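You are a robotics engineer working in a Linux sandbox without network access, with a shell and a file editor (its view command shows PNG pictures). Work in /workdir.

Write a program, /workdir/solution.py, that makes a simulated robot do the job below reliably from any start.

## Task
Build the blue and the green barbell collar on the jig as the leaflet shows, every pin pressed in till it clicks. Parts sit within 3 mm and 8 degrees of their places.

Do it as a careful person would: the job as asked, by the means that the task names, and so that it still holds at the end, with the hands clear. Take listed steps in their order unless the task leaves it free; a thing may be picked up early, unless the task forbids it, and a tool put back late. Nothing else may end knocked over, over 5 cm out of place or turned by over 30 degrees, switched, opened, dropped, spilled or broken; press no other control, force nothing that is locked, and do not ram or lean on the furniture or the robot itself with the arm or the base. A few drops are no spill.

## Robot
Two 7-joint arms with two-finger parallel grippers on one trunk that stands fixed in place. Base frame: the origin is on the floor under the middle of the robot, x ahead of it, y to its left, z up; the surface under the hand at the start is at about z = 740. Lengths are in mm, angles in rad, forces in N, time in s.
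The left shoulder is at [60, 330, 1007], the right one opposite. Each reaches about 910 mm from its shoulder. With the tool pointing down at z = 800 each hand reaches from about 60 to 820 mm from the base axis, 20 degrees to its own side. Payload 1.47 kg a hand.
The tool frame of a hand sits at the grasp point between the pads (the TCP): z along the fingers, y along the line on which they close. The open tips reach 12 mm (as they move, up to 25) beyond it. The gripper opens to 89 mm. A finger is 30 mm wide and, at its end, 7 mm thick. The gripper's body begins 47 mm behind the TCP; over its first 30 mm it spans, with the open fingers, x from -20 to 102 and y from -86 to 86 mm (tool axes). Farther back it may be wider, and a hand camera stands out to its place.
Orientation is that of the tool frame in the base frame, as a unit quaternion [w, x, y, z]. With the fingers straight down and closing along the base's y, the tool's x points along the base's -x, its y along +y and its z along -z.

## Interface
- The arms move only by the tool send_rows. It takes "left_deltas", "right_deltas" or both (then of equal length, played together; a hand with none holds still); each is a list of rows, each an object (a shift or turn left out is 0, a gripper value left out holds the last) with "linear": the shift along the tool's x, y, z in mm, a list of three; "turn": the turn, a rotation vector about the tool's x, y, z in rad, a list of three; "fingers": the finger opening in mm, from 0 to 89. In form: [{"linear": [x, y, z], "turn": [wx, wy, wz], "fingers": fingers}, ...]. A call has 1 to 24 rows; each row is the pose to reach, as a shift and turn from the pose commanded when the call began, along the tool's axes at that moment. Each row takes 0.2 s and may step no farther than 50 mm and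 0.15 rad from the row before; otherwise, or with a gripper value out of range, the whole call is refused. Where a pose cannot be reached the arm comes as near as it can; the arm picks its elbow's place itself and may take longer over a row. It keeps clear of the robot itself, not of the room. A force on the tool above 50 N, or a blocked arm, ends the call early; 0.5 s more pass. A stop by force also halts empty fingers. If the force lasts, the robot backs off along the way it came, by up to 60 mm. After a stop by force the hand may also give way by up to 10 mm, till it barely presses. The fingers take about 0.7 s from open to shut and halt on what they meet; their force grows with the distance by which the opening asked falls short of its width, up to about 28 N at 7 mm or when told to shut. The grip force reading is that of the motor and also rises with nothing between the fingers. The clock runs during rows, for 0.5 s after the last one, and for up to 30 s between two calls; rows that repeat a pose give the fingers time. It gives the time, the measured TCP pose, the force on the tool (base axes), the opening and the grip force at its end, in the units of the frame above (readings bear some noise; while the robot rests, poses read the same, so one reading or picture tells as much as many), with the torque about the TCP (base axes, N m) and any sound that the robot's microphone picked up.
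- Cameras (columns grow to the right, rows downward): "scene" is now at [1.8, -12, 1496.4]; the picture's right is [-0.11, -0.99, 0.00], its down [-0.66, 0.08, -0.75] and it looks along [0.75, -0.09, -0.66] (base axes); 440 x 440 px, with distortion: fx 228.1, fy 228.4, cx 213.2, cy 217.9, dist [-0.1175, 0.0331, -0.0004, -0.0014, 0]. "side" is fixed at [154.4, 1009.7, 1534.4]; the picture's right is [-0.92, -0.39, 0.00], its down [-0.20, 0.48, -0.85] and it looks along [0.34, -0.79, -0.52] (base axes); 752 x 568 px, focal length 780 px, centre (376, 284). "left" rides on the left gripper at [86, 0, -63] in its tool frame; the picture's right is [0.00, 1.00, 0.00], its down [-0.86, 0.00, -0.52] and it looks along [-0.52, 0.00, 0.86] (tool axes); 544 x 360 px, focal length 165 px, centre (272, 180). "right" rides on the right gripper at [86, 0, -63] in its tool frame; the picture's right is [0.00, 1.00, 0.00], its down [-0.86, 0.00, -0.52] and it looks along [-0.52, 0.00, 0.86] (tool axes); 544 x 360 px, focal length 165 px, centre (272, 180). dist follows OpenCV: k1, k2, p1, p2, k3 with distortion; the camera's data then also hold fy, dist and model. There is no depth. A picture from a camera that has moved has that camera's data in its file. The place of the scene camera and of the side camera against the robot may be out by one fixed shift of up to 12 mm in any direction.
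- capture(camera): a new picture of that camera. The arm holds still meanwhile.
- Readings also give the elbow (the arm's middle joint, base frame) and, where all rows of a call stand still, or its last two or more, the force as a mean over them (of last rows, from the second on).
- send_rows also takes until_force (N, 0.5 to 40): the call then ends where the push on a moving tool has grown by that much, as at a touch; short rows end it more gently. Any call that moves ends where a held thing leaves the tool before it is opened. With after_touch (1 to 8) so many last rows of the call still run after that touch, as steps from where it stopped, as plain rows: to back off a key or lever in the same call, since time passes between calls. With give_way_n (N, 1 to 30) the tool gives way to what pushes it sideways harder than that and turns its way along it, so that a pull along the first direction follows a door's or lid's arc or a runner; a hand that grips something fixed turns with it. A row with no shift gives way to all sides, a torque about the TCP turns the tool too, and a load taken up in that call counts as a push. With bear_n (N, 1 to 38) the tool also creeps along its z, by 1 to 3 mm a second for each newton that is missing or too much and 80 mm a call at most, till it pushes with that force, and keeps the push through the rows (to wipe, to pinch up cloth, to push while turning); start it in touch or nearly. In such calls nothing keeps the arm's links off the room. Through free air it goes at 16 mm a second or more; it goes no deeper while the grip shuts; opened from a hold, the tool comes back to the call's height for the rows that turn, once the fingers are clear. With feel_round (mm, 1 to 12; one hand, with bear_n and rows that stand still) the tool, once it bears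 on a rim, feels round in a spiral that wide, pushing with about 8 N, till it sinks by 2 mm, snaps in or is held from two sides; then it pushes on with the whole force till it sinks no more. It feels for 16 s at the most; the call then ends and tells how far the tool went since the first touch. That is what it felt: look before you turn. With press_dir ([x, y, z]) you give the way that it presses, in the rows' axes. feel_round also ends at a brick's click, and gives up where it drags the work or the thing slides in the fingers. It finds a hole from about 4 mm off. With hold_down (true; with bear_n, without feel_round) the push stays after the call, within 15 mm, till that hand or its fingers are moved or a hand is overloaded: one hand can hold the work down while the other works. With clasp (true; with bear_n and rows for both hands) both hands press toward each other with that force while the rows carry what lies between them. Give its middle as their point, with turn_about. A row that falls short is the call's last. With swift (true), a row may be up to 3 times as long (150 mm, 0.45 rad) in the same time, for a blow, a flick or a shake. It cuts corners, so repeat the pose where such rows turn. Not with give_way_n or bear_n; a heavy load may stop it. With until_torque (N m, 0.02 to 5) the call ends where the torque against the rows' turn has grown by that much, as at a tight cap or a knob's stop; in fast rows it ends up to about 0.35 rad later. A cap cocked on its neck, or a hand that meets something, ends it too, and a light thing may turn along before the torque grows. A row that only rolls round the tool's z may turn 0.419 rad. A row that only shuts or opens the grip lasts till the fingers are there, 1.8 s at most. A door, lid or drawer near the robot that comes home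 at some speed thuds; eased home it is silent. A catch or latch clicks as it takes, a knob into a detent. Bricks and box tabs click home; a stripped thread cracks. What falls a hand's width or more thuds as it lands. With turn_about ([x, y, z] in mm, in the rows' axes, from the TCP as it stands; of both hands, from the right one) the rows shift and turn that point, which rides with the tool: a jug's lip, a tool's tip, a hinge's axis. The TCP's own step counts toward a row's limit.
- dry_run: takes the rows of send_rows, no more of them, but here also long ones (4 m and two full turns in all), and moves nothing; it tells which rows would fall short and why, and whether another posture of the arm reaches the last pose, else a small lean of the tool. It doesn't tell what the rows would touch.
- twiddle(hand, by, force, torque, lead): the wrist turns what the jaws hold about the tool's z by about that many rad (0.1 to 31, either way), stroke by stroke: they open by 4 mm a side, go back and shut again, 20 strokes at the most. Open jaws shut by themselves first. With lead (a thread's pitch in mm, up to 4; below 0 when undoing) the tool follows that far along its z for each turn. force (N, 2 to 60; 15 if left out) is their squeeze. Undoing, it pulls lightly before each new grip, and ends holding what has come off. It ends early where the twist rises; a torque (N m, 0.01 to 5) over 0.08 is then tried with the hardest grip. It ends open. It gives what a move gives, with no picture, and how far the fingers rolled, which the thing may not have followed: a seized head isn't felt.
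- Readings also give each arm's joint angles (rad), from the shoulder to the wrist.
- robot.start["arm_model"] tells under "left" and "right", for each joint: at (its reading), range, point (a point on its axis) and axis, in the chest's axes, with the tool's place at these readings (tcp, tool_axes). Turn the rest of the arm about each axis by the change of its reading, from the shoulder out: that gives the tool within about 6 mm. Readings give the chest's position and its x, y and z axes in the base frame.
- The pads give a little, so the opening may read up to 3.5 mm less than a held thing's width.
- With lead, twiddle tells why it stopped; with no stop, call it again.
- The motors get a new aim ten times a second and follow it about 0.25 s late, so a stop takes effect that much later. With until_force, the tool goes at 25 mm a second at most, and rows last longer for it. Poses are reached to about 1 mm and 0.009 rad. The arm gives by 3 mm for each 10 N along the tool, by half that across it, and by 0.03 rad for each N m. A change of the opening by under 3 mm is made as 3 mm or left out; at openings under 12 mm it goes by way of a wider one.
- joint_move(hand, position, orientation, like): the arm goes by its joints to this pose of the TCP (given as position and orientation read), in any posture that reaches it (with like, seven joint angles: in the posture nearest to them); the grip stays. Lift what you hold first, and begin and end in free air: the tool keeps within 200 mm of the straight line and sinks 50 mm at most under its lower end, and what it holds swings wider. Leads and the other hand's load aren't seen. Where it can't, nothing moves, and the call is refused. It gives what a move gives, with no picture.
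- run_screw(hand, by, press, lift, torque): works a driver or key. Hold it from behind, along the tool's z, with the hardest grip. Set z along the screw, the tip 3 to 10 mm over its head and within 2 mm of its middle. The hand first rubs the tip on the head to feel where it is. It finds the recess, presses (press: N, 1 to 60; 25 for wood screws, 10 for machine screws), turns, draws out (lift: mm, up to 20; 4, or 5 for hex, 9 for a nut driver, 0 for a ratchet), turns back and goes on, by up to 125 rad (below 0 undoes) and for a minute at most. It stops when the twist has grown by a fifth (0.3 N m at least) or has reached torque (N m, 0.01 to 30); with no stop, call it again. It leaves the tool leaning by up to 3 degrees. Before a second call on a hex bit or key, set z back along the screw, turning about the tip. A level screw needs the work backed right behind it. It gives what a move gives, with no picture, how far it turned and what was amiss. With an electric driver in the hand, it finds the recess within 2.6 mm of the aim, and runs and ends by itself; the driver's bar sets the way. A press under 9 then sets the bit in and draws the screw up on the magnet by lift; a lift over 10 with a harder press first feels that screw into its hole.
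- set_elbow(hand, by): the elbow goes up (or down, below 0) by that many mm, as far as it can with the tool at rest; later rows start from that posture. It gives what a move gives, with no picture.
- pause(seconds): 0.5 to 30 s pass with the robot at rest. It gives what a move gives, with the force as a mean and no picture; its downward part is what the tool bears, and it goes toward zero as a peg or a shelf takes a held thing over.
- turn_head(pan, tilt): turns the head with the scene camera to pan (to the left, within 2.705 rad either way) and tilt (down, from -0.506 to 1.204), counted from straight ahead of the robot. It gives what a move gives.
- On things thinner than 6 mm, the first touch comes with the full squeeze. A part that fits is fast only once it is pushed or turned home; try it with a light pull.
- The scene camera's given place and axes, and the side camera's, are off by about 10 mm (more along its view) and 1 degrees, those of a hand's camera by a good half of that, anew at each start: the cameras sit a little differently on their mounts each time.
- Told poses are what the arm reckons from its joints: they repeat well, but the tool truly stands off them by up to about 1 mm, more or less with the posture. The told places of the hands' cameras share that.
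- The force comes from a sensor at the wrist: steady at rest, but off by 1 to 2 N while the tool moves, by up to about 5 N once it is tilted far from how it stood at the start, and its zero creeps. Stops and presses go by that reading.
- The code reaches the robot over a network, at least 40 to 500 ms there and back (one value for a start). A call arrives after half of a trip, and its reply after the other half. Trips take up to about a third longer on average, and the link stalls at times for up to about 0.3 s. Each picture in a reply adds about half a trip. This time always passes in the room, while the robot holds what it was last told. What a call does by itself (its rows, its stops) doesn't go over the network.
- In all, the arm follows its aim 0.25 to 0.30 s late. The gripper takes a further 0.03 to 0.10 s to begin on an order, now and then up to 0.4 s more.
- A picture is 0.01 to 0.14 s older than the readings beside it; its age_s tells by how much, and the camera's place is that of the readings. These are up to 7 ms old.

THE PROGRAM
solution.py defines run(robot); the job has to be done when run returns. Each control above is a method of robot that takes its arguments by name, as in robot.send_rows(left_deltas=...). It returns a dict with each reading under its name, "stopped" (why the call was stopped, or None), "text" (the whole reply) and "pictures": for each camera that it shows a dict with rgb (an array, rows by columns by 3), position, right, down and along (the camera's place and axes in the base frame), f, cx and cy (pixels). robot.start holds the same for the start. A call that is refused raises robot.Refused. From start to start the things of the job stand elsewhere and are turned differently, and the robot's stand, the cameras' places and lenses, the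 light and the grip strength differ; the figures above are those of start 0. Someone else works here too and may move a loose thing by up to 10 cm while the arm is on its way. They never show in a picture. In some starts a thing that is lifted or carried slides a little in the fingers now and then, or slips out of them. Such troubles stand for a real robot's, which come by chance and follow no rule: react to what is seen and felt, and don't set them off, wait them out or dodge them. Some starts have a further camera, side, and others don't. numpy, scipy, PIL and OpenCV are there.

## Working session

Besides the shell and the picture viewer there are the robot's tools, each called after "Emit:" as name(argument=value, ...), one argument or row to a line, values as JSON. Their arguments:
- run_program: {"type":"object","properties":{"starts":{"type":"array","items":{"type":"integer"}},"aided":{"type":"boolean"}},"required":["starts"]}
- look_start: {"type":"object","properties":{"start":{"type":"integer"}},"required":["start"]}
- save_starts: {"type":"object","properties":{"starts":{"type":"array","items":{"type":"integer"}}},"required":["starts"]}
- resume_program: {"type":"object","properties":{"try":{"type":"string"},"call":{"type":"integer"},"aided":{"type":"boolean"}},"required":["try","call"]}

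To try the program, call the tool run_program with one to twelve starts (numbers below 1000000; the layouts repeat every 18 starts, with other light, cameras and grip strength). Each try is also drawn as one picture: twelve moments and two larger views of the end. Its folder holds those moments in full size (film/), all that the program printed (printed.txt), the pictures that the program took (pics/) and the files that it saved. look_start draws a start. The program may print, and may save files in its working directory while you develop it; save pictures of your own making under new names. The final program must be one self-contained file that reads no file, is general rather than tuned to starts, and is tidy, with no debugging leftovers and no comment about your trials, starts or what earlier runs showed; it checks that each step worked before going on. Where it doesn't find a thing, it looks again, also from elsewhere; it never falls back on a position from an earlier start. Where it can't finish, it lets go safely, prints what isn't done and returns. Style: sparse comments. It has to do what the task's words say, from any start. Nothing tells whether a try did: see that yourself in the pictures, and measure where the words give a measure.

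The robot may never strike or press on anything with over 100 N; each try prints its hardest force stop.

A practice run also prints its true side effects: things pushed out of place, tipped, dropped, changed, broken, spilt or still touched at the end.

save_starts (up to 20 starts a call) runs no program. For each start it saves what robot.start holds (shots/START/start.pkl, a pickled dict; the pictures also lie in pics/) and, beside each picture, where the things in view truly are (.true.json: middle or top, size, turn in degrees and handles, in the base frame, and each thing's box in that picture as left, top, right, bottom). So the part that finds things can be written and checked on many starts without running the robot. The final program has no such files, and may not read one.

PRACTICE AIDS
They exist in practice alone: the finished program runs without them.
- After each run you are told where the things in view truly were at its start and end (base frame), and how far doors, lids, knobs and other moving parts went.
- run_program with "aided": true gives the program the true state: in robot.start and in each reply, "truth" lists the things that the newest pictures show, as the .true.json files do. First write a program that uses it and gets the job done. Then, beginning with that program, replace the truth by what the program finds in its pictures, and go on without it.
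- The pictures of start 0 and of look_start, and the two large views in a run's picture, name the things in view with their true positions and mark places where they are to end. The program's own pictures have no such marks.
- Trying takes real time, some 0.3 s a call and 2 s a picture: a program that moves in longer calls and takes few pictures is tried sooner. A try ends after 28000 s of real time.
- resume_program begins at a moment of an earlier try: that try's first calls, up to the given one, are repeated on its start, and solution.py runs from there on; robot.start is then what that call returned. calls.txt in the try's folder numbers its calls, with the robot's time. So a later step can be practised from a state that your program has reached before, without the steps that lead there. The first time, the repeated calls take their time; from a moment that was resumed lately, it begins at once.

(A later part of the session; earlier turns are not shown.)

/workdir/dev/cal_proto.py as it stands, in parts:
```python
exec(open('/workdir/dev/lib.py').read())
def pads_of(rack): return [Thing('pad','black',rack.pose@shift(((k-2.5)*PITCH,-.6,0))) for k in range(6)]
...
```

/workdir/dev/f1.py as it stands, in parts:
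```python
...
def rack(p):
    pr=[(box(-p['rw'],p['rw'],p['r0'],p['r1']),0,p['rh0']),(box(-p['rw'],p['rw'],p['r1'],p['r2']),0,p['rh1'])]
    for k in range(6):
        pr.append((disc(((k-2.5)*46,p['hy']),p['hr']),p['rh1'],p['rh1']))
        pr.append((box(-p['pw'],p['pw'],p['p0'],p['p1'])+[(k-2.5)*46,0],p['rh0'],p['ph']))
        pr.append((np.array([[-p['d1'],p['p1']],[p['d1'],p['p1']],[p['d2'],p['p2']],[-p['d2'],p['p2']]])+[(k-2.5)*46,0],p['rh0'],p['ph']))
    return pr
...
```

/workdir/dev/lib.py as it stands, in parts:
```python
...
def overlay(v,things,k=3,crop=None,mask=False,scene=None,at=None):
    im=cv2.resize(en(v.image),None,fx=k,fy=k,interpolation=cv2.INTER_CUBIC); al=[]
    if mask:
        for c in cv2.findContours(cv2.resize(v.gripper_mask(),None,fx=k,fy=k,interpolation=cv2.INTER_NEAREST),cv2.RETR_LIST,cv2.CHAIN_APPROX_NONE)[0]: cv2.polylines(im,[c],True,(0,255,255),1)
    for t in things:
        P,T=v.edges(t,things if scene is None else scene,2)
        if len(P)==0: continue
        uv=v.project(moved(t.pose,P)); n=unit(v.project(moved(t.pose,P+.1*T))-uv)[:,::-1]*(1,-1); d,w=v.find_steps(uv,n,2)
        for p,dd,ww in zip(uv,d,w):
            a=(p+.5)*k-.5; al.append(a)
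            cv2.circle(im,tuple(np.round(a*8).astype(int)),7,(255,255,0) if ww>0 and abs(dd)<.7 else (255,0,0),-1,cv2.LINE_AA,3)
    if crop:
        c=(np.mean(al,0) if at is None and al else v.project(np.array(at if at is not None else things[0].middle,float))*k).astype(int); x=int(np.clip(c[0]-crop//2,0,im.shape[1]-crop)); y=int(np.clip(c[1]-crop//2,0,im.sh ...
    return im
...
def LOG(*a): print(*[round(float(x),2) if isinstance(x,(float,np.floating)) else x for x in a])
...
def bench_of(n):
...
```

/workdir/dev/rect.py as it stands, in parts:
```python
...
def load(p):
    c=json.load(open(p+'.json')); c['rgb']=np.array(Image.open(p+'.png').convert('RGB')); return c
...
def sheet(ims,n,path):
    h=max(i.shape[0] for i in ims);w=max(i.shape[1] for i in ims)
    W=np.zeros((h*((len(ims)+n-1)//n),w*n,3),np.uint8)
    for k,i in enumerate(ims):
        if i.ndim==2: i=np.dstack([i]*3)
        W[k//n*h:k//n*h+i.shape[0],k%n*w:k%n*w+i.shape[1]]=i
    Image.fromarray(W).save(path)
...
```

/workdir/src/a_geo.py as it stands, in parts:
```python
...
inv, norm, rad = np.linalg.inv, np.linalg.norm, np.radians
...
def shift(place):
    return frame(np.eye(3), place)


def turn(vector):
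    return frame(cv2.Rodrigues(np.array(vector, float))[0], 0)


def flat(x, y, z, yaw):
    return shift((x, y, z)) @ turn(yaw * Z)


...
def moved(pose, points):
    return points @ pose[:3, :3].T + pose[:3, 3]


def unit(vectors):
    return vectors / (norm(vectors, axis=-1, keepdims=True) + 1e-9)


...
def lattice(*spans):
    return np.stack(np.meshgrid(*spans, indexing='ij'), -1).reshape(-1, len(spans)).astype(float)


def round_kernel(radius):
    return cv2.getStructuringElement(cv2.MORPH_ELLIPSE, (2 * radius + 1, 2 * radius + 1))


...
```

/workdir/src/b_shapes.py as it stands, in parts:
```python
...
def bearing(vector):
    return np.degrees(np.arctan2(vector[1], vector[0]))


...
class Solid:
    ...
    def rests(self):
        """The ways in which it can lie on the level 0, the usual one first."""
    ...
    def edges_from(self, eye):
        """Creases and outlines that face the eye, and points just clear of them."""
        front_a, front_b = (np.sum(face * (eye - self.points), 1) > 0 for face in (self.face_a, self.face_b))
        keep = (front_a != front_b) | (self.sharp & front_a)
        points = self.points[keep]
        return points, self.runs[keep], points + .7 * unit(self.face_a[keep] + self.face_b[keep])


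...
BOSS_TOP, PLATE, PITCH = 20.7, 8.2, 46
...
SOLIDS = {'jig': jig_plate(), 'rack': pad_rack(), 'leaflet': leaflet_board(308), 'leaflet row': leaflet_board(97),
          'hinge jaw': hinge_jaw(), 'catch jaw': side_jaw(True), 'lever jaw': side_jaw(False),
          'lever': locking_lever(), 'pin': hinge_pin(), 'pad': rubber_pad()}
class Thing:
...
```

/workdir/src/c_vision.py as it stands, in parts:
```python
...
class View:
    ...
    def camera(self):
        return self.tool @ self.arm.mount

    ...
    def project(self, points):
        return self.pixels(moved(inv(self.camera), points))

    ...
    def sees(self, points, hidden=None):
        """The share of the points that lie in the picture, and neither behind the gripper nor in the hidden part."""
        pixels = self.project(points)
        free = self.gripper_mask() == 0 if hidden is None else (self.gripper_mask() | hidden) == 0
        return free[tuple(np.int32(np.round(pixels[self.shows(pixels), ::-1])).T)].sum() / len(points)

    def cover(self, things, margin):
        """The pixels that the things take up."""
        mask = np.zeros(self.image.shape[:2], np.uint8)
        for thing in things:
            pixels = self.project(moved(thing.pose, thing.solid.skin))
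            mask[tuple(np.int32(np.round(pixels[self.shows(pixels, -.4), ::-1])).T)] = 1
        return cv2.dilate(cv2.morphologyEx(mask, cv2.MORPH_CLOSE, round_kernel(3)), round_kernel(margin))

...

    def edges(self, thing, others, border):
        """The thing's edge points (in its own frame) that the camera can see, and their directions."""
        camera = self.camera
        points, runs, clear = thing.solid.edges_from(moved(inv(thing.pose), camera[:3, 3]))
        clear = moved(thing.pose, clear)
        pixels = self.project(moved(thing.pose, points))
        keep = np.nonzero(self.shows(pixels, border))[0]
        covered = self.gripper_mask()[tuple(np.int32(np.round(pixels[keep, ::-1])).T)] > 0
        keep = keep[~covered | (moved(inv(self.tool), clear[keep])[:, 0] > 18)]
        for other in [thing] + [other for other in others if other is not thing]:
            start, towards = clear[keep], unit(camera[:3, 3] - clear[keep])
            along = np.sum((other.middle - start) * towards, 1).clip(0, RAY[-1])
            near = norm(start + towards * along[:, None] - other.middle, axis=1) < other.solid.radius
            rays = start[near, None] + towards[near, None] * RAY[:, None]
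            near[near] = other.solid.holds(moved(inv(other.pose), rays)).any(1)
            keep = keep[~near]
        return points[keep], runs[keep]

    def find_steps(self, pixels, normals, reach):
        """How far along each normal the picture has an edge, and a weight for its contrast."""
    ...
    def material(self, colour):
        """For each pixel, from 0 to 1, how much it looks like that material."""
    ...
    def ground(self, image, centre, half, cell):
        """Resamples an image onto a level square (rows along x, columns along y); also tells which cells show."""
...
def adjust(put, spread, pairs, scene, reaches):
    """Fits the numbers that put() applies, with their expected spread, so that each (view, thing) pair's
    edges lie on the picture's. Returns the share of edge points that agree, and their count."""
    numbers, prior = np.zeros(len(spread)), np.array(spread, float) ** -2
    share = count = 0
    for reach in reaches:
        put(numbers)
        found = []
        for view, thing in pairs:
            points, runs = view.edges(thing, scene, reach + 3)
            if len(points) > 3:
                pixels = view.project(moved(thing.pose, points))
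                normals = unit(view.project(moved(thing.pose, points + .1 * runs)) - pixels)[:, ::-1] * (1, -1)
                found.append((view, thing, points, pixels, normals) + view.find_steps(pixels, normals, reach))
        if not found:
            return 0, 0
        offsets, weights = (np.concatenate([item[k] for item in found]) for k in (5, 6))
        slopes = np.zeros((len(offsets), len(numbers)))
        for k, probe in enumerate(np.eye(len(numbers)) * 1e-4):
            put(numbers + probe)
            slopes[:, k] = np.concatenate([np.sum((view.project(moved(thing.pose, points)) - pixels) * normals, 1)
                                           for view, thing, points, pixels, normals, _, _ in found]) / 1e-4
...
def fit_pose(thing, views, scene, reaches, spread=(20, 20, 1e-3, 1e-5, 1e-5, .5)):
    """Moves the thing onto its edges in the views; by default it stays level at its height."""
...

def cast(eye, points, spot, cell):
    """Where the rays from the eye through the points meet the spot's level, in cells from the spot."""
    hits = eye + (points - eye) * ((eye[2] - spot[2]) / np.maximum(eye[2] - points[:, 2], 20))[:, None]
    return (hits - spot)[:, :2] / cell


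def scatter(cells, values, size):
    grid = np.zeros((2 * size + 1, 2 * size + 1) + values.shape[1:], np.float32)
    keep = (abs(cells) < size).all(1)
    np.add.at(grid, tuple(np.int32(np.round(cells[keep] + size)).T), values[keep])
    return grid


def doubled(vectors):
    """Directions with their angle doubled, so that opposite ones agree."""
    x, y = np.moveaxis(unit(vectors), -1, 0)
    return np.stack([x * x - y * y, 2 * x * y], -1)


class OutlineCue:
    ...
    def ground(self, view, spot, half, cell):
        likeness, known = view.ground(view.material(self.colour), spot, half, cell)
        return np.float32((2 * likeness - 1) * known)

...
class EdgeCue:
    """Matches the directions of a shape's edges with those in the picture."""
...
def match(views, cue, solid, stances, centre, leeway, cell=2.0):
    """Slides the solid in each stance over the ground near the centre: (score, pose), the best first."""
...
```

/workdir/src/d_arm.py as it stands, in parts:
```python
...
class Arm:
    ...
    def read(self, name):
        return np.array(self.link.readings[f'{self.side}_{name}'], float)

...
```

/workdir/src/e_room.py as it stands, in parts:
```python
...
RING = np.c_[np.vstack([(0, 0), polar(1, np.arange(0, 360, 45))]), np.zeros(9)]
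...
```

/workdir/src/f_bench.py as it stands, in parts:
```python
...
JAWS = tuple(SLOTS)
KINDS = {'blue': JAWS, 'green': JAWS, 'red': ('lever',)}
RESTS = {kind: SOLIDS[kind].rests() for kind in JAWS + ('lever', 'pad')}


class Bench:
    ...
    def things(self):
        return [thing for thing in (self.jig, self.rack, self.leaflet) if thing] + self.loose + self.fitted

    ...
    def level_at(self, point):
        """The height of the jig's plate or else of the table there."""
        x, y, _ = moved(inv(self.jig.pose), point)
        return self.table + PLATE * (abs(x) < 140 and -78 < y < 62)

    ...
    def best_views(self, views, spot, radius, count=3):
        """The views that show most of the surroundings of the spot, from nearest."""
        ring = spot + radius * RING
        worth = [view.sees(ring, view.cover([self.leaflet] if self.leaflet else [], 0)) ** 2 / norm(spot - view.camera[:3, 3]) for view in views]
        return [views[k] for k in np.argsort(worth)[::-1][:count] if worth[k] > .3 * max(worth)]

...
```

View /workdir/v/a.png

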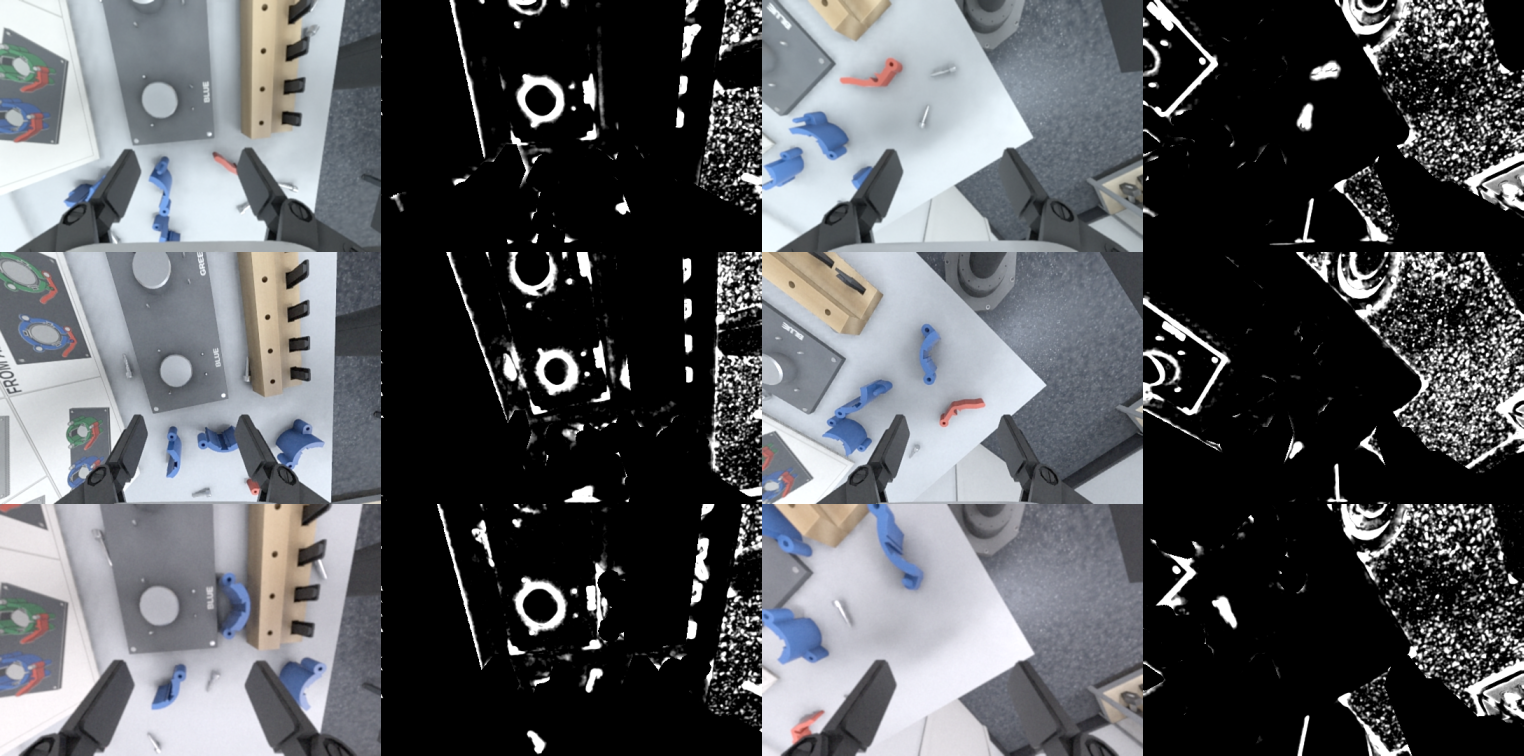

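```bash
cd /workdir && python - <<'E'
s=open('src/c_vision.py').read()
s=s.replace('''def cast(eye''','''def support(thing, views, scene):
    """The share of the thing's visible edge points that lie on a clear edge in the views, and their count."""
    hits = [np.zeros(0)]
    for view in views:
        points, pixels, normals = view.trace(thing, scene, 5)
        if len(points):
            offsets, weights = view.find_steps(pixels, normals, 2)
            hits.append(weights * (abs(offsets) < .8))
    hits = np.concatenate(hits)
    return hits.sum() / max(len(hits), 20), len(hits)


def cast(eye''')
s=s.replace('''    def edges(self, thing, others, border):
        """The thing's edge points (in its own frame) that the camera can see, and their directions."""''','''    def trace(self, thing, others, border):
        """The thing's edge points (in its own frame) that the camera can see, their pixels and the normals there."""''')
s=s.replace('''        return points[keep], runs[keep]

    def find_steps''','''        ahead = self.project(moved(thing.pose, points[keep] + .1 * runs[keep]))
        return points[keep], pixels[keep], unit(ahead - pixels[keep])[:, ::-1] * (1, -1)

    def find_steps''')
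s=s.replace('''            points, runs = view.edges(thing, scene, reach + 3)
            if len(points) > 3:
                pixels = view.project(moved(thing.pose, points))
                normals = unit(view.project(moved(thing.pose, points + .1 * runs)) - pixels)[:, ::-1] * (1, -1)
''','''            points, pixels, normals = view.trace(thing, scene, reach + 3)
            if len(points) > 3:
''')
open('src/c_vision.py','w').write(s)
s=open('dev/lib.py').read()
s=s.replace('''        P,T=v.edges(t,things if scene is None else scene,2)
        if len(P)==0: continue
        uv=v.project(moved(t.pose,P)); n=unit(v.project(moved(t.pose,P+.1*T))-uv)[:,::-1]*(1,-1); d,w=v.find_steps(uv,n,2)''','''        P,uv,n=v.trace(t,things if scene is None else scene,2)
        if len(P)==0: continue
        d,w=v.find_steps(uv,n,2)''')
s+='''
def full_bench(n):
    b,V=bench_of(n); lp,ps=pickle.load(open('/workdir/dev/parts.pkl','rb'))[n]
    b.leaflet=Thing('leaflet','',lp); b.loose=[Thing(*p) for p in ps]+[Thing('pad','black',b.rack.pose@shift(((k-2.5)*PITCH,-.6,0))) for k in range(6)]
    return b,V
'''
open('dev/lib.py','w').write(s)
s=open('src/f_bench.py').read()
s=s.replace('''RESTS = {kind: SOLIDS[kind].rests() for kind in JAWS + ('lever', 'pad')}
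''','''RESTS = {kind: SOLIDS[kind].rests() for kind in JAWS + ('lever', 'pad')}
RESTS['pin'] = [shift(5.97 * Z) @ turn(rad(-84) * Y)]
''')
s+='''
    def identify_pin(self, views, spot):
        views, best = self.best_views(views, spot, 20, 4), (0, None)
        stances = [flat(0, 0, self.level_at(spot), rad(degrees)) @ RESTS['pin'][0] for degrees in range(0, 360, 12)]
        found = match(views, EdgeCue(), SOLIDS['pin'], stances, spot, 20, 1.2)
        reverse = [guess for guess in found if guess[1][:3, 2] @ found[0][1][:3, 2] < -.8]
        for score, pose in found[:2] + reverse[:1]:
            pin = Thing('pin', 'steel', pose)
            share, _ = fit_pose(pin, views, self.things, (3, 2, 2), (3, 3, 1e-3, 1e-5, 1e-5, .15))
            worth, count = support(pin, views, self.things)
            LOG('  pin', score, share, worth, count, pin)
            best = max(best, (worth, pin), key=lambda pair: pair[0])
        return best[1] if best[0] > .4 else None

    def discover_pins(self, views, on_jig=False):
        """Adds the pins that the views show and that are not yet known."""
        centre = self.spot(0, 0) + (4 + PLATE * on_jig) * Z
        cells = centre + lattice(range(-450, 451, 2), range(-450, 451, 2), [0]).reshape(451, 451, 3)
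        total = 0
        for view in views:
            free = 1 - view.cover(self.things[on_jig:], 3)
            layers, known = view.ground(np.dstack([view.material('steel') * free, free]), centre, 450, 2)
            total = total + layers * (known * (200 / norm(cells - view.camera[:3, 3], axis=2)) ** 3)[..., None]
        x, y, _ = moved(inv(self.jig.pose), cells).transpose(2, 0, 1)
        within = (abs(x) < 140) & (y > -78) & (y < 62) if on_jig else (abs(x) < self.SIDES - 15) & (y > self.FRONT + 18) & (y < self.BACK - 20)
        steel = np.float32(total[..., 0] / (total[..., 1] + .08) * within)
        for _ in range(24):
            peaks = cv2.GaussianBlur(steel, (0, 0), 3)
            if peaks.max() < .25:
                break
            spot = cells[np.unravel_index(peaks.argmax(), peaks.shape)]
            pin = self.identify_pin(views, spot)
            LOG('spot', peaks.max(), spot, pin)
            steel[norm(cells - spot, axis=2) < 10] = 0
            if pin and all(norm(pin.middle - other.middle) > 7 for other in self.loose):
                self.loose.append(pin)
                local = moved(inv(pin.pose), cells)
                steel[(abs(local[..., 1]) < 10) & (abs(local[..., 2] + 12) < 26)] = 0
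'''
open('src/f_bench.py','w').write(s)
E
cat > /tmp/t.py <<'E'
exec(open('/workdir/dev/lib.py').read())
ims=[]
for n in (0,1,5,7,9,13):
    b,V=full_bench(n); t=time.time()
    lines=[]; LOG=lambda *a: lines.append(a)
    b.discover_pins(V); print(n,'t',round(time.time()-t,1))
    cur=[]
    for a in lines:
        if a[0]=='spot':
            cur.sort(key=lambda g:-g[3]); g=cur[0]; r=[h for h in cur if h[5].pose[:3,2]@g[5].pose[:3,2]<0]
            print('  %.2f'%a[1],a[2][:2].round(),a[3] in b.loose,'%.2f %.2f %.2f %d'%g[1:5],'rev %.2f %.2f %.2f'%r[0][1:4] if r else ''); cur=[]
        else: cur.append(a)
    for p in [t for t in b.loose if t.kind=='pin'][:8]:
        ims.append(overlay(b.best_views(V,p.middle,20,1)[0],[p],3,200,scene=b.things))
    while len(ims)%8: ims.append(np.zeros((200,200,3),np.uint8))
sheet(ims,8,'/workdir/v/a.png')
E
python /tmp/t.py
```

```text
0 t 15.0
  0.85 [549. 289.] True 0.28 0.53 0.52 626 rev 0.27 0.47 0.44
  0.83 [459. 247.] True 0.33 0.46 0.45 590 rev 0.30 0.41 0.36
  0.83 [813. 343.] True 0.22 0.58 0.62 637 rev 0.27 0.64 0.61
  0.81 [453.  -5.] True 0.27 0.60 0.58 581 rev 0.26 0.46 0.41
  0.81 [437. -65.] True 0.33 0.48 0.51 622 rev 0.28 0.51 0.41
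  0.67 [ 799. -275.] True 0.32 0.52 0.42 508 rev 0.30 0.39 0.34
  0.60 [ 747. -109.] True 0.20 0.66 0.64 297 rev 0.17 0.54 0.50
  0.57 [ 545. -153.] False 0.13 0.47 0.32 141 rev 0.06 0.28 0.17
  0.57 [807. 183.] True 0.25 0.53 0.40 325 rev 0.22 0.45 0.38
  0.53 [785. -37.] True 0.19 0.54 0.45 416 rev 0.22 0.48 0.41
  0.53 [793.  97.] True 0.18 0.53 0.45 350 rev 0.16 0.34 0.24
  0.52 [789.  31.] False 0.19 0.39 0.38 311 rev 0.19 0.40 0.29
  0.52 [787.   3.] False 0.18 0.39 0.35 359 rev 0.23 0.33 0.33
  0.50 [ 773. -209.] True 0.22 0.58 0.53 361 rev 0.17 0.57 0.49
  0.50 [ 471. -241.] True 0.30 0.52 0.51 259 rev 0.26 0.46 0.43
  0.50 [705. 167.] True 0.28 0.46 0.48 251 rev 0.17 0.28 0.14
  0.49 [795. 135.] True 0.20 0.56 0.55 298 rev 0.18 0.48 0.41
  0.48 [783. -71.] True 0.22 0.47 0.44 349 rev 0.22 0.52 0.43
  0.48 [789.  53.] False 0.19 0.41 0.37 415 rev 0.20 0.43 0.34
  0.47 [ 781. -129.] True 0.20 0.53 0.51 328 rev 0.21 0.53 0.48
  0.47 [ 637. -297.] False 0.22 0.53 0.34 236 rev 0.18 0.44 0.30
  0.47 [857. 153.] False 0.31 0.46 0.38 193 rev 0.30 0.39 0.33
  0.47 [ 771. -235.] True 0.25 0.53 0.53 377 rev 0.17 0.60 0.53
  0.46 [ 649. -277.] False 0.19 0.51 0.36 251 rev 0.19 0.53 0.32
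1 t 13.4
  0.87 [675. 239.] True 0.37 0.72 0.76 598 rev 0.22 0.54 0.50
  0.83 [ 531. -257.] True 0.24 0.55 0.52 491 rev 0.15 0.49 0.43
  0.82 [ 661. -267.] True 0.25 0.65 0.62 618 rev 0.25 0.50 0.46
  0.81 [561.   1.] True 0.25 0.68 0.66 611 rev 0.24 0.58 0.55
  0.80 [ 449. -221.] True 0.38 0.60 0.61 577 rev 0.20 0.48 0.39
  0.77 [755. -47.] True 0.30 0.68 0.70 614 rev 0.21 0.48 0.41
  0.72 [661.  85.] False 0.21 0.50 0.38 396 rev 0.16 0.41 0.29
  0.62 [ 769. -391.] False 0.18 0.46 0.35 396 rev 0.15 0.36 0.22
  0.61 [ 837. -263.] False 0.30 0.36 0.32 313 rev 0.34 0.45 0.30
  0.57 [ 817. -265.] False 0.31 0.46 0.38 292 rev 0.28 0.43 0.33
  0.53 [ 601. -355.] True 0.22 0.53 0.50 254 rev 0.20 0.43 0.30
  0.53 [525. 153.] False 0.19 0.53 0.37 463 rev 0.21 0.46 0.33
  0.52 [ 963. -259.] False 0.32 0.41 0.37 138 rev 0.30 0.40 0.27
  0.52 [ 543. -397.] True 0.17 0.55 0.40 249 rev 0.15 0.52 0.32
  0.51 [ 859. -263.] False 0.30 0.41 0.26 282 rev 0.27 0.47 0.17
  0.48 [ 551. -251.] False 0.30 0.53 0.49 384 rev 0.14 0.36 0.21
  0.47 [609.  89.] False 0.22 0.42 0.36 376 rev 0.22 0.41 0.30
  0.46 [ 793. -233.] True 0.23 0.62 0.59 292 rev 0.22 0.55 0.51
  0.46 [789. 125.] True 0.23 0.57 0.51 104 rev 0.23 0.44 0.30
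  0.45 [ 911. -263.] False 0.31 0.49 0.34 160 rev 0.33 0.52 0.32
  0.45 [ 779. -477.] True 0.39 0.85 0.89 85 rev 0.36 0.22 0.12
  0.45 [ 593. -467.] False 0.15 0.53 0.38 274 rev 0.22 0.41 0.32
  0.44 [791.  99.] True 0.22 0.52 0.41 515 rev 0.23 0.51 0.38
  0.44 [ 793. -195.] True 0.26 0.61 0.52 355 rev 0.24 0.61 0.50
5 t 13.5
  0.84 [442.  63.] True 0.31 0.55 0.58 607 rev 0.28 0.51 0.52
  0.83 [382.   1.] True 0.38 0.54 0.54 580 rev 0.21 0.48 0.40
  0.80 [ 698. -369.] True 0.43 0.74 0.76 582 rev 0.20 0.45 0.41
  0.80 [ 520. -201.] True 0.26 0.64 0.61 505 rev 0.29 0.45 0.44
  0.76 [ 466. -279.] True 0.33 0.64 0.62 610 rev 0.20 0.48 0.42
  0.76 [ 696. -315.] True 0.29 0.57 0.60 611 rev 0.26 0.46 0.42
  0.62 [ 642. -315.] False 0.17 0.57 0.36 139 rev 0.20 0.43 0.30
  0.59 [ 722. -247.] False 0.40 0.49 0.22 169 rev 0.36 0.53 0.21
  0.55 [ 434. -451.] False 0.24 0.44 0.37 334 rev 0.17 0.45 0.33
  0.53 [ 418. -367.] False 0.20 0.41 0.37 306 rev 0.09 0.28 0.18
  0.52 [ 868. -249.] False 0.13 0.41 0.32 373 rev 0.16 0.41 0.30
  0.49 [698. 145.] True 0.23 0.68 0.66 266 rev 0.23 0.54 0.46
  0.48 [ 618. -253.] False 0.17 0.38 0.27 324 rev 0.24 0.36 0.21
  0.48 [ 652. -329.] False 0.14 0.38 0.28 419 rev 0.17 0.41 0.26
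  0.48 [ 498. -253.] False 0.08 0.42 0.26 481 rev 0.17 0.41 0.23
  0.48 [448. 159.] False 0.24 0.51 0.40 293 rev 0.25 0.40 0.34
  0.47 [ 744. -247.] False 0.37 0.43 0.15 188 rev 0.30 0.35 0.10
  0.47 [696. 103.] True 0.21 0.73 0.64 255 rev 0.21 0.53 0.42
  0.44 [ 734. -465.] True 0.18 0.45 0.40 176 rev 0.15 0.36 0.29
  0.44 [ 766. -249.] False 0.23 0.35 0.29 420 rev 0.25 0.32 0.27
  0.44 [558. 255.] True 0.28 0.49 0.44 403 rev 0.22 0.43 0.37
  0.43 [ 806. -251.] True 0.23 0.55 0.40 274 rev 0.20 0.46 0.38
  0.43 [ 706. -245.] False 0.21 0.37 0.31 503 rev 0.21 0.37 0.24
  0.43 [ 358. -277.] True 0.29 0.55 0.57 164 rev 0.18 0.44 0.28
7 t 14.2
  0.85 [431.  37.] True 0.31 0.54 0.52 615 rev 0.26 0.45 0.40
  0.84 [ 437. -237.] True 0.30 0.68 0.68 629 rev 0.23 0.51 0.46
  0.82 [837. 235.] True 0.35 0.72 0.74 640 rev 0.29 0.54 0.53
  0.80 [471. 185.] True 0.32 0.66 0.69 629 rev 0.28 0.54 0.51
  0.75 [ 727. -157.] False 0.28 0.44 0.38 627 rev 0.30 0.43 0.37
  0.75 [787. 337.] True 0.34 0.74 0.71 165 rev 0.28 0.56 0.47
  0.71 [753.  61.] True 0.25 0.61 0.60 589 rev 0.15 0.46 0.31
  0.67 [ 705. -157.] True 0.28 0.53 0.46 519 rev 0.25 0.48 0.45
  0.60 [ 819. -223.] False 0.41 0.50 0.40 324 rev 0.32 0.49 0.38
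  0.57 [ 657. -273.] False 0.23 0.43 0.36 421 rev 0.23 0.50 0.33
  0.54 [ 789. -189.] True 0.20 0.54 0.52 333 rev 0.18 0.48 0.39
  0.53 [ 543. -157.] True 0.15 0.63 0.49 93 rev 0.11 0.48 0.29
  0.52 [ 963. -215.] False 0.33 0.42 0.37 266 rev 0.32 0.34 0.29
  0.51 [759. 319.] False 0.34 0.69 0.69 162 rev 0.23 0.49 0.45
  0.51 [681. 145.] True 0.23 0.50 0.43 442 rev 0.20 0.45 0.37
  0.50 [709. 237.] True 0.22 0.52 0.42 455 rev 0.25 0.46 0.37
  0.50 [791.   3.] True 0.25 0.59 0.53 370 rev 0.24 0.61 0.53
  0.50 [ 575. -215.] False 0.18 0.45 0.23 535 rev 0.14 0.41 0.19
  0.49 [ 789. -155.] True 0.19 0.51 0.48 319 rev 0.16 0.41 0.33
  0.49 [ 689. -253.] False 0.23 0.49 0.33 300 rev 0.24 0.41 0.24
  0.48 [ 587. -119.] True 0.21 0.52 0.48 303 rev 0.17 0.45 0.40
  0.48 [ 703. -225.] False 0.20 0.46 0.36 308 rev 0.25 0.48 0.34
  0.47 [ 845. -219.] True 0.38 0.44 0.40 334 rev 0.38 0.50 0.33
  0.47 [791. -45.] True 0.21 0.56 0.45 353 rev 0.25 0.51 0.41
9 t 14.4
  0.83 [567. -91.] True 0.28 0.64 0.63 622 rev 0.27 0.52 0.54
  0.79 [717. 329.] True 0.31 0.51 0.45 582 rev 0.26 0.43 0.41
  0.78 [ 561. -121.] True 0.31 0.48 0.54 597 rev 0.31 0.58 0.54
  0.76 [457.  21.] True 0.29 0.53 0.51 600 rev 0.23 0.45 0.36
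  0.74 [603. 187.] True 0.34 0.54 0.55 566 rev 0.19 0.44 0.35
  0.68 [747. -31.] True 0.29 0.59 0.60 541 rev 0.22 0.40 0.42
  0.64 [ 607. -287.] False 0.20 0.40 0.40 127 rev 0.25 0.48 0.31
  0.58 [701. 191.] True 0.21 0.49 0.41 285 rev 0.19 0.45 0.33
  0.58 [ 465. -247.] True 0.20 0.58 0.55 330 rev 0.16 0.40 0.35
  0.56 [ 961. -211.] False 0.29 0.54 0.38 161 rev 0.28 0.38 0.32
  0.56 [587.  23.] True 0.24 0.59 0.44 521 rev 0.18 0.43 0.38
  0.56 [ 815. -221.] True 0.41 0.56 0.43 428 rev 0.30 0.48 0.40
  0.54 [ 725. -221.] False 0.21 0.49 0.38 336 rev 0.19 0.44 0.32
  0.53 [ 547. -151.] False 0.17 0.51 0.35 344 rev 0.12 0.37 0.20
  0.52 [ 791. -189.] True 0.23 0.61 0.57 344 rev 0.22 0.50 0.49
  0.52 [585.  71.] True 0.16 0.51 0.46 230 rev 0.21 0.38 0.36
  0.51 [ 791. -127.] True 0.25 0.56 0.51 163 rev 0.24 0.57 0.49
  0.50 [483. 167.] True 0.20 0.58 0.43 329 rev 0.17 0.46 0.31
  0.50 [ 791. -151.] True 0.23 0.56 0.56 167 rev 0.20 0.54 0.50
  0.49 [791. -11.] True 0.22 0.53 0.52 235 rev 0.19 0.54 0.47
  0.49 [791. 105.] True 0.19 0.67 0.57 339 rev 0.20 0.52 0.37
  0.48 [559. 117.] False 0.19 0.50 0.36 217 rev 0.14 0.47 0.32
  0.48 [ 593. -241.] True 0.27 0.49 0.40 323 rev 0.25 0.48 0.32
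  0.48 [791.  15.] True 0.23 0.59 0.50 349 rev 0.19 0.61 0.48
13 t 14.0
  0.81 [ 292. -338.] True 0.33 0.45 0.40 631 rev 0.28 0.43 0.39
  0.80 [ 308. -388.] False 0.24 0.44 0.38 636 rev 0.23 0.42 0.35
  0.76 [ 426. -180.] False 0.19 0.37 0.30 433 rev 0.24 0.40 0.26
  0.75 [582.  16.] True 0.30 0.70 0.68 592 rev 0.17 0.51 0.48
  0.70 [ 310. -218.] True 0.23 0.59 0.58 426 rev 0.23 0.38 0.33
  0.65 [ 410. -192.] True 0.25 0.50 0.44 572 rev 0.21 0.41 0.34
  0.65 [ 600. -266.] True 0.31 0.59 0.54 558 rev 0.15 0.37 0.30
  0.62 [ 330. -386.] False 0.24 0.43 0.38 636 rev 0.25 0.39 0.32
  0.57 [ 542. -358.] False 0.23 0.49 0.30 352 rev 0.19 0.45 0.27
  0.57 [ 668. -370.] False 0.29 0.40 0.32 453 rev 0.24 0.26 0.17
  0.54 [ 396. -302.] False 0.19 0.46 0.27 197 rev 0.06 0.31 0.12
  0.51 [640.  40.] True 0.25 0.56 0.58 343 rev 0.20 0.58 0.54
  0.50 [ 412. -470.] False 0.31 0.40 0.33 288 rev 0.23 0.41 0.31
  0.49 [682.  62.] True 0.28 0.55 0.53 150 rev 0.33 0.60 0.52
  0.48 [ 642. -110.] True 0.20 0.52 0.50 226 rev 0.19 0.50 0.42
  0.48 [640. -56.] False 0.21 0.44 0.35 604 rev 0.19 0.43 0.34
  0.47 [ 490. -496.] True 0.23 0.56 0.40 272 rev 0.31 0.53 0.33
  0.47 [728.  56.] True 0.21 0.45 0.41 110 rev 0.19 0.46 0.34
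  0.46 [642. -14.] False 0.23 0.45 0.37 609 rev 0.22 0.44 0.36
  0.46 [ 642. -164.] True 0.21 0.58 0.48 321 rev 0.21 0.57 0.47
  0.45 [ 436. -196.] False 0.24 0.57 0.55 569 rev 0.19 0.46 0.32
  0.45 [ 698. -366.] False 0.28 0.38 0.35 202 rev 0.39 0.39 0.24
  0.43 [ 500. -410.] False 0.17 0.38 0.19 535 rev 0.15 0.31 0.17
  0.43 [640. -34.] False 0.22 0.49 0.38 576 rev 0.21 0.43 0.33
```

View /workdir/v/a.png

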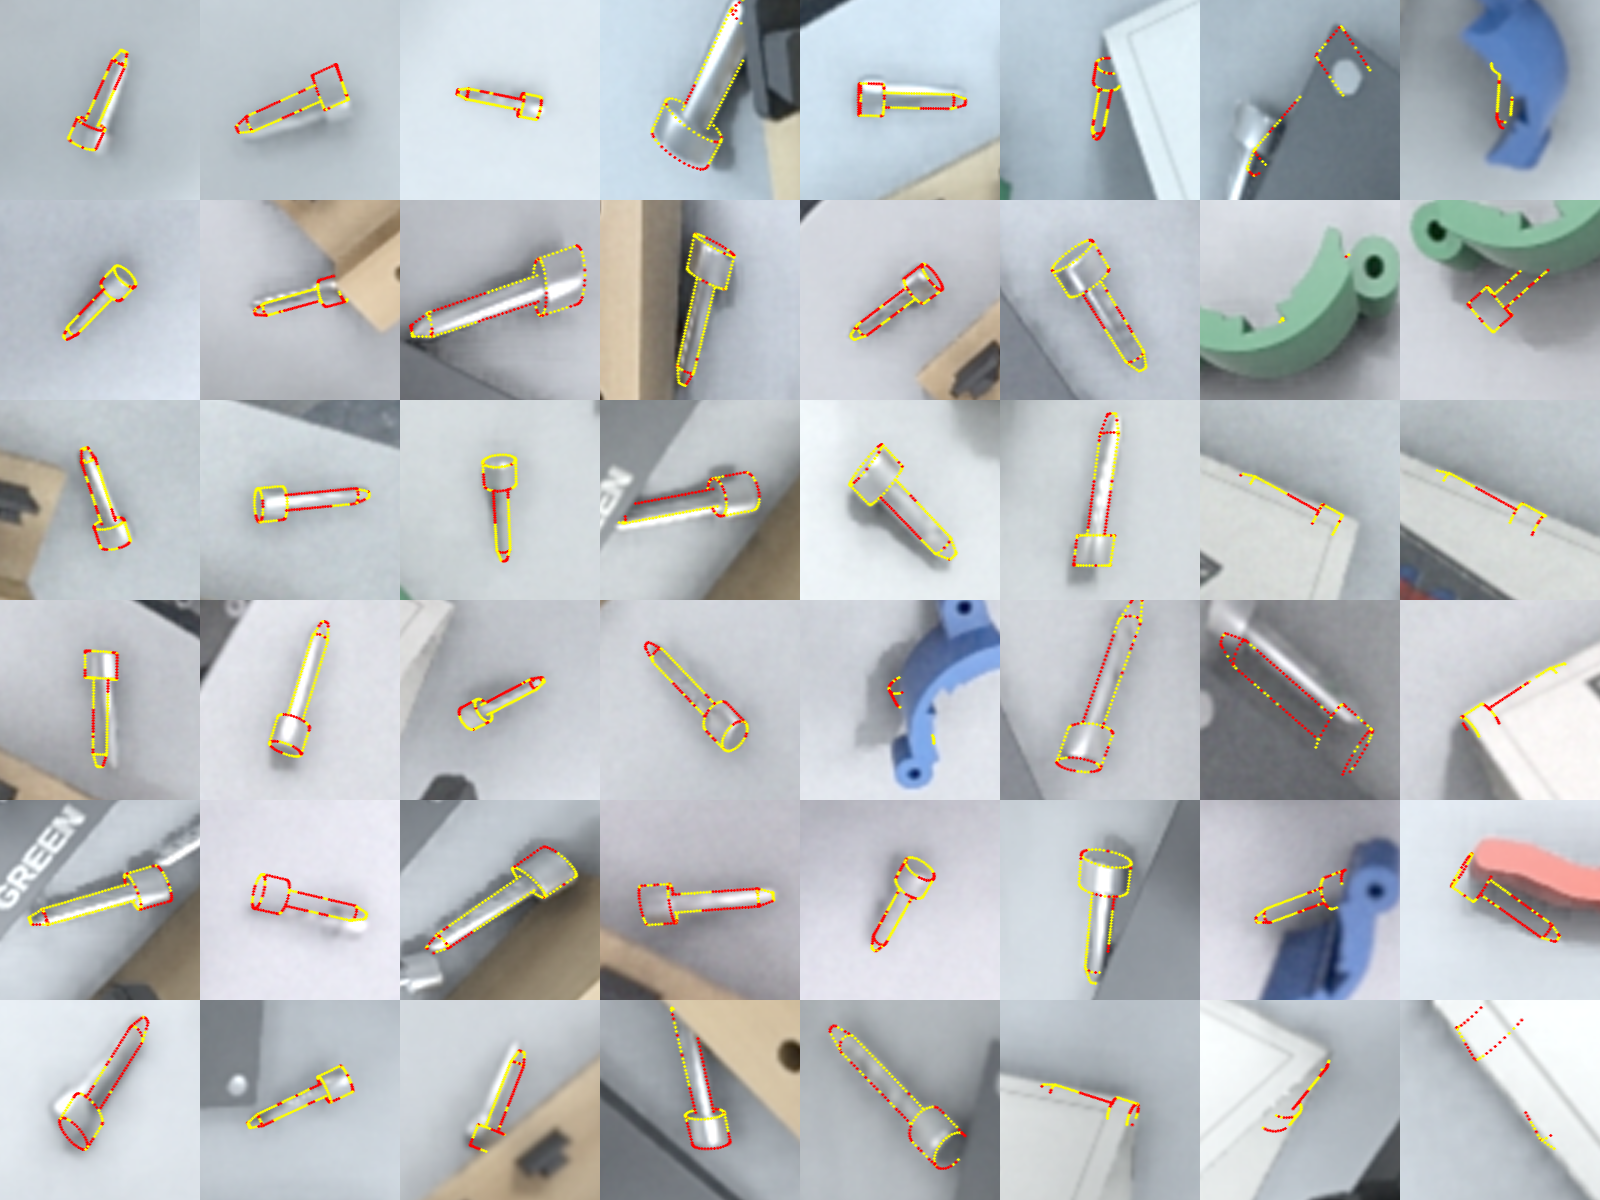

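```bash
cd /workdir && cat > /tmp/pin.py <<'E'
exec(open('/workdir/dev/lib.py').read())
LOG=lambda *a:None
SP={0:[(549,289),(459,247),(813,343),(453,-5),(437,-65),(747,-109),(799,-275),(471,-241)],1:[(675,239),(531,-257),(661,-267),(561,1),(449,-221),(755,-47)],5:[(442,63),(382,1),(698,-369),(520,-201),(466,-279),(696,-315)],
7:[(431,37),(437,-237),(837,235),(471,185),(716,-157),(753,61),(787,337)],9:[(567,-91),(717,329),(561,-121),(457,21),(603,187),(747,-31)],13:[(292,-338),(315,-388),(420,-185),(582,16),(310,-218),(600,-266)]}
class PinCue(EdgeCue):
    def __init__(s,a=1,hw=1,g0=.03,cell=1.): s.a,s.hw,s.g0=a,hw,g0
    def ground(self, view, spot, half, cell):
        light, known = view.ground(np.log(view.image.mean(2) + 10), spot, half, cell)
        slope = np.dstack([cv2.Sobel(light, -1, 0, 1), cv2.Sobel(light, -1, 1, 0)]) / 8
        weight = np.tanh(norm(slope, axis=2) / self.g0) ** 2 * cv2.erode(known, round_kernel(2))
        return cv2.GaussianBlur(np.float32(doubled(slope) * weight[..., None]), (0, 0), .7)
    def stencil(s, eye, solid, pose, spot, cell, limit):
        points, runs, _ = solid.edges_from(moved(inv(pose), eye))
        cells = cast(eye, moved(pose, points), spot, cell)
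        ways = cast(eye, moved(pose, points + .1 * runs), spot, cell) - cells
        w=np.where(points[:,2]>-.1,s.hw,1.)
        size=min(limit,int(abs(cells).max())+8)
        E=scatter(cells, -doubled(ways)*(w/w.sum())[:,None], size)
        inside=np.uint8(scatter(cast(eye, moved(pose, solid.skin), spot, cell),np.ones(len(solid.skin)),size)>0)
        inside=cv2.morphologyEx(inside,cv2.MORPH_CLOSE,round_kernel(1))
        ring=cv2.dilate(inside,round_kernel(5))-cv2.dilate(inside,round_kernel(1))
        O=inside/inside.sum()-ring/max(ring.sum(),1)
        return np.float32(E-s.a*O[...,None]*doubled(pose[:2,2]))
def ST(b,step=10): return [flat(0,0,b.table,rad(d))@RESTS['pin'][0] for d in range(0,360,step)]
E
cat > /tmp/t.py <<'E'
exec(open('/tmp/pin.py').read())
ims=[];G={}
for n in SP:
    b,V=full_bench(n); G[n]=[]
    for sp in SP[n]:
        spot=np.r_[sp,b.table+4]; W=[v for v in V if v.sees(spot+20*RING,v.cover(b.things[1:],0))>.85]; W=sorted(W,key=lambda v:norm(v.camera[:3,3]-spot))[:6]
        if not W: print(n,sp,'no view'); continue
        f=match(W,PinCue(),SOLIDS['pin'],ST(b,6),spot,16,1.); p=Thing('pin','steel',f[0][1]); G[n].append(p.pose)
        im=overlay(W[0],[p],3,160,scene=b.things); cv2.putText(im,'%d.%d %.2f %.2f'%(n,len(G[n])-1,f[0][0],[g for g in f if g[1][:3,2]@p.pose[:3,2]<0][0][0]),(2,12),0,.45,(0,0,255),1); ims.append(im)
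pickle.dump(G,open('/tmp/pins.pkl','wb'))
sheet(ims,10,'/workdir/v/a.png')
E
python /tmp/t.py
```

```text
0 (799, -275) no view
0 (471, -241) no view
1 (561, 1) no view
7 (787, 337) no view
9 (561, -121) no view
13 (310, -218) no view
```

View /workdir/v/a.png

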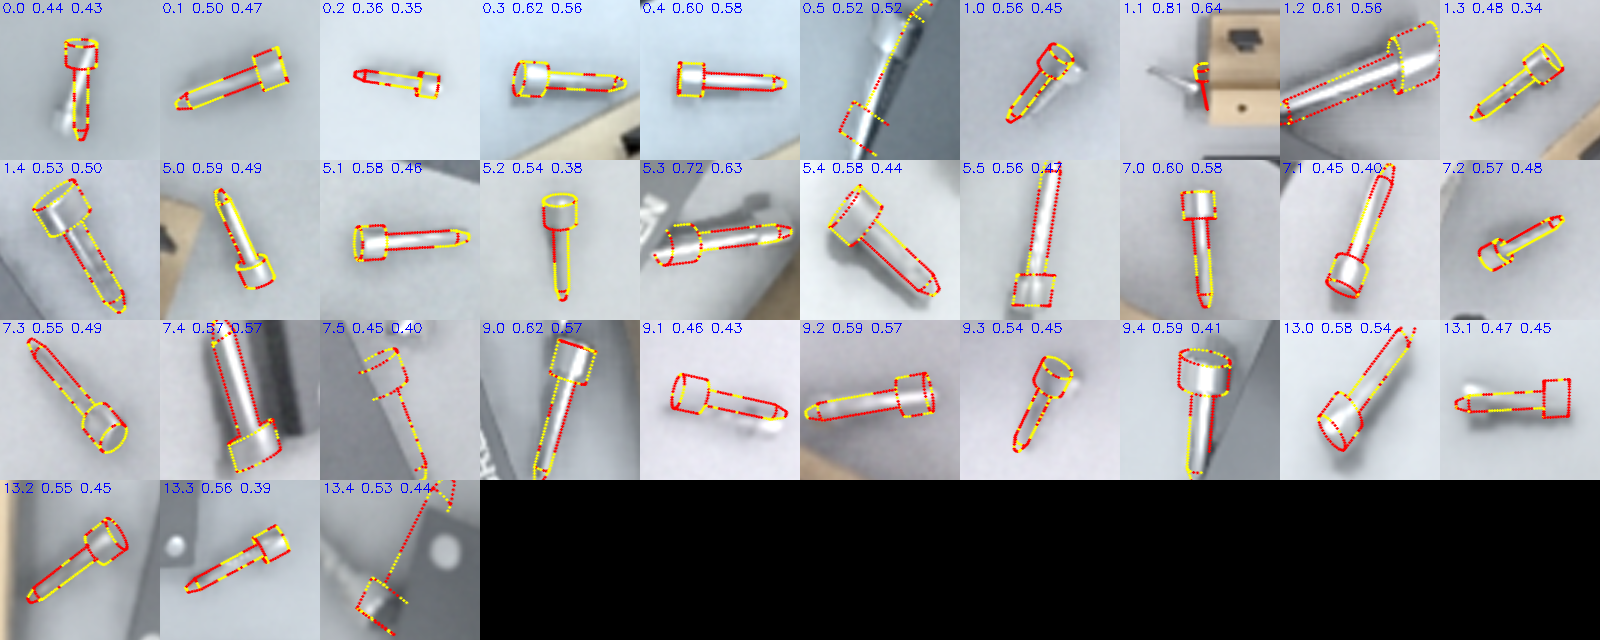

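```bash
cd /workdir && cat > /tmp/t.py <<'E'
exec(open('/tmp/pin.py').read())
G=pickle.load(open('/tmp/pins.pkl','rb')); ims=[]
for n,ks in ((0,(0,2,5)),(1,(0,2)),(5,(3,4)),(7,(4,)),(9,(1,3)),(13,(0,1))):
    b,V=full_bench(n)
    for k in ks:
        p=Thing('pin','steel',G[n][k]); spot=p.middle; W=[v for v in V if v.sees(spot+15*RING,v.cover(b.things[1:],0))>.7]; W=sorted(W,key=lambda v:norm(v.camera[:3,3]-spot))[:7]
        T=flat(*moved(p.pose,-12*Z)[:2],b.table+5,rad(bearing(p.pose[:3,2])))
        row=[]
        for v in W:
            g=lattice(np.arange(17,-17,-1/3.2),np.arange(-34,34,1/3.2),[0])[:,[1,0,2]]
            im=cv2.remap(v.image,np.float32(v.project(moved(T,g))).reshape(109,-1,2),None,cv2.INTER_CUBIC); m=np.median(im)
            im=np.uint8((128+(im/m-1)*330).clip(0,255)); e=moved(inv(T),v.camera[:3,3]); cv2.putText(im,'%d %d %d'%tuple(e),(2,10),0,.35,(255,0,0),1); row.append(im)
        ims+=row+[np.zeros((109,218,3),np.uint8)]*(7-len(row))
sheet(ims,7,'/workdir/v/a.png')
E
python /tmp/t.py
```

```text
(no output)
```

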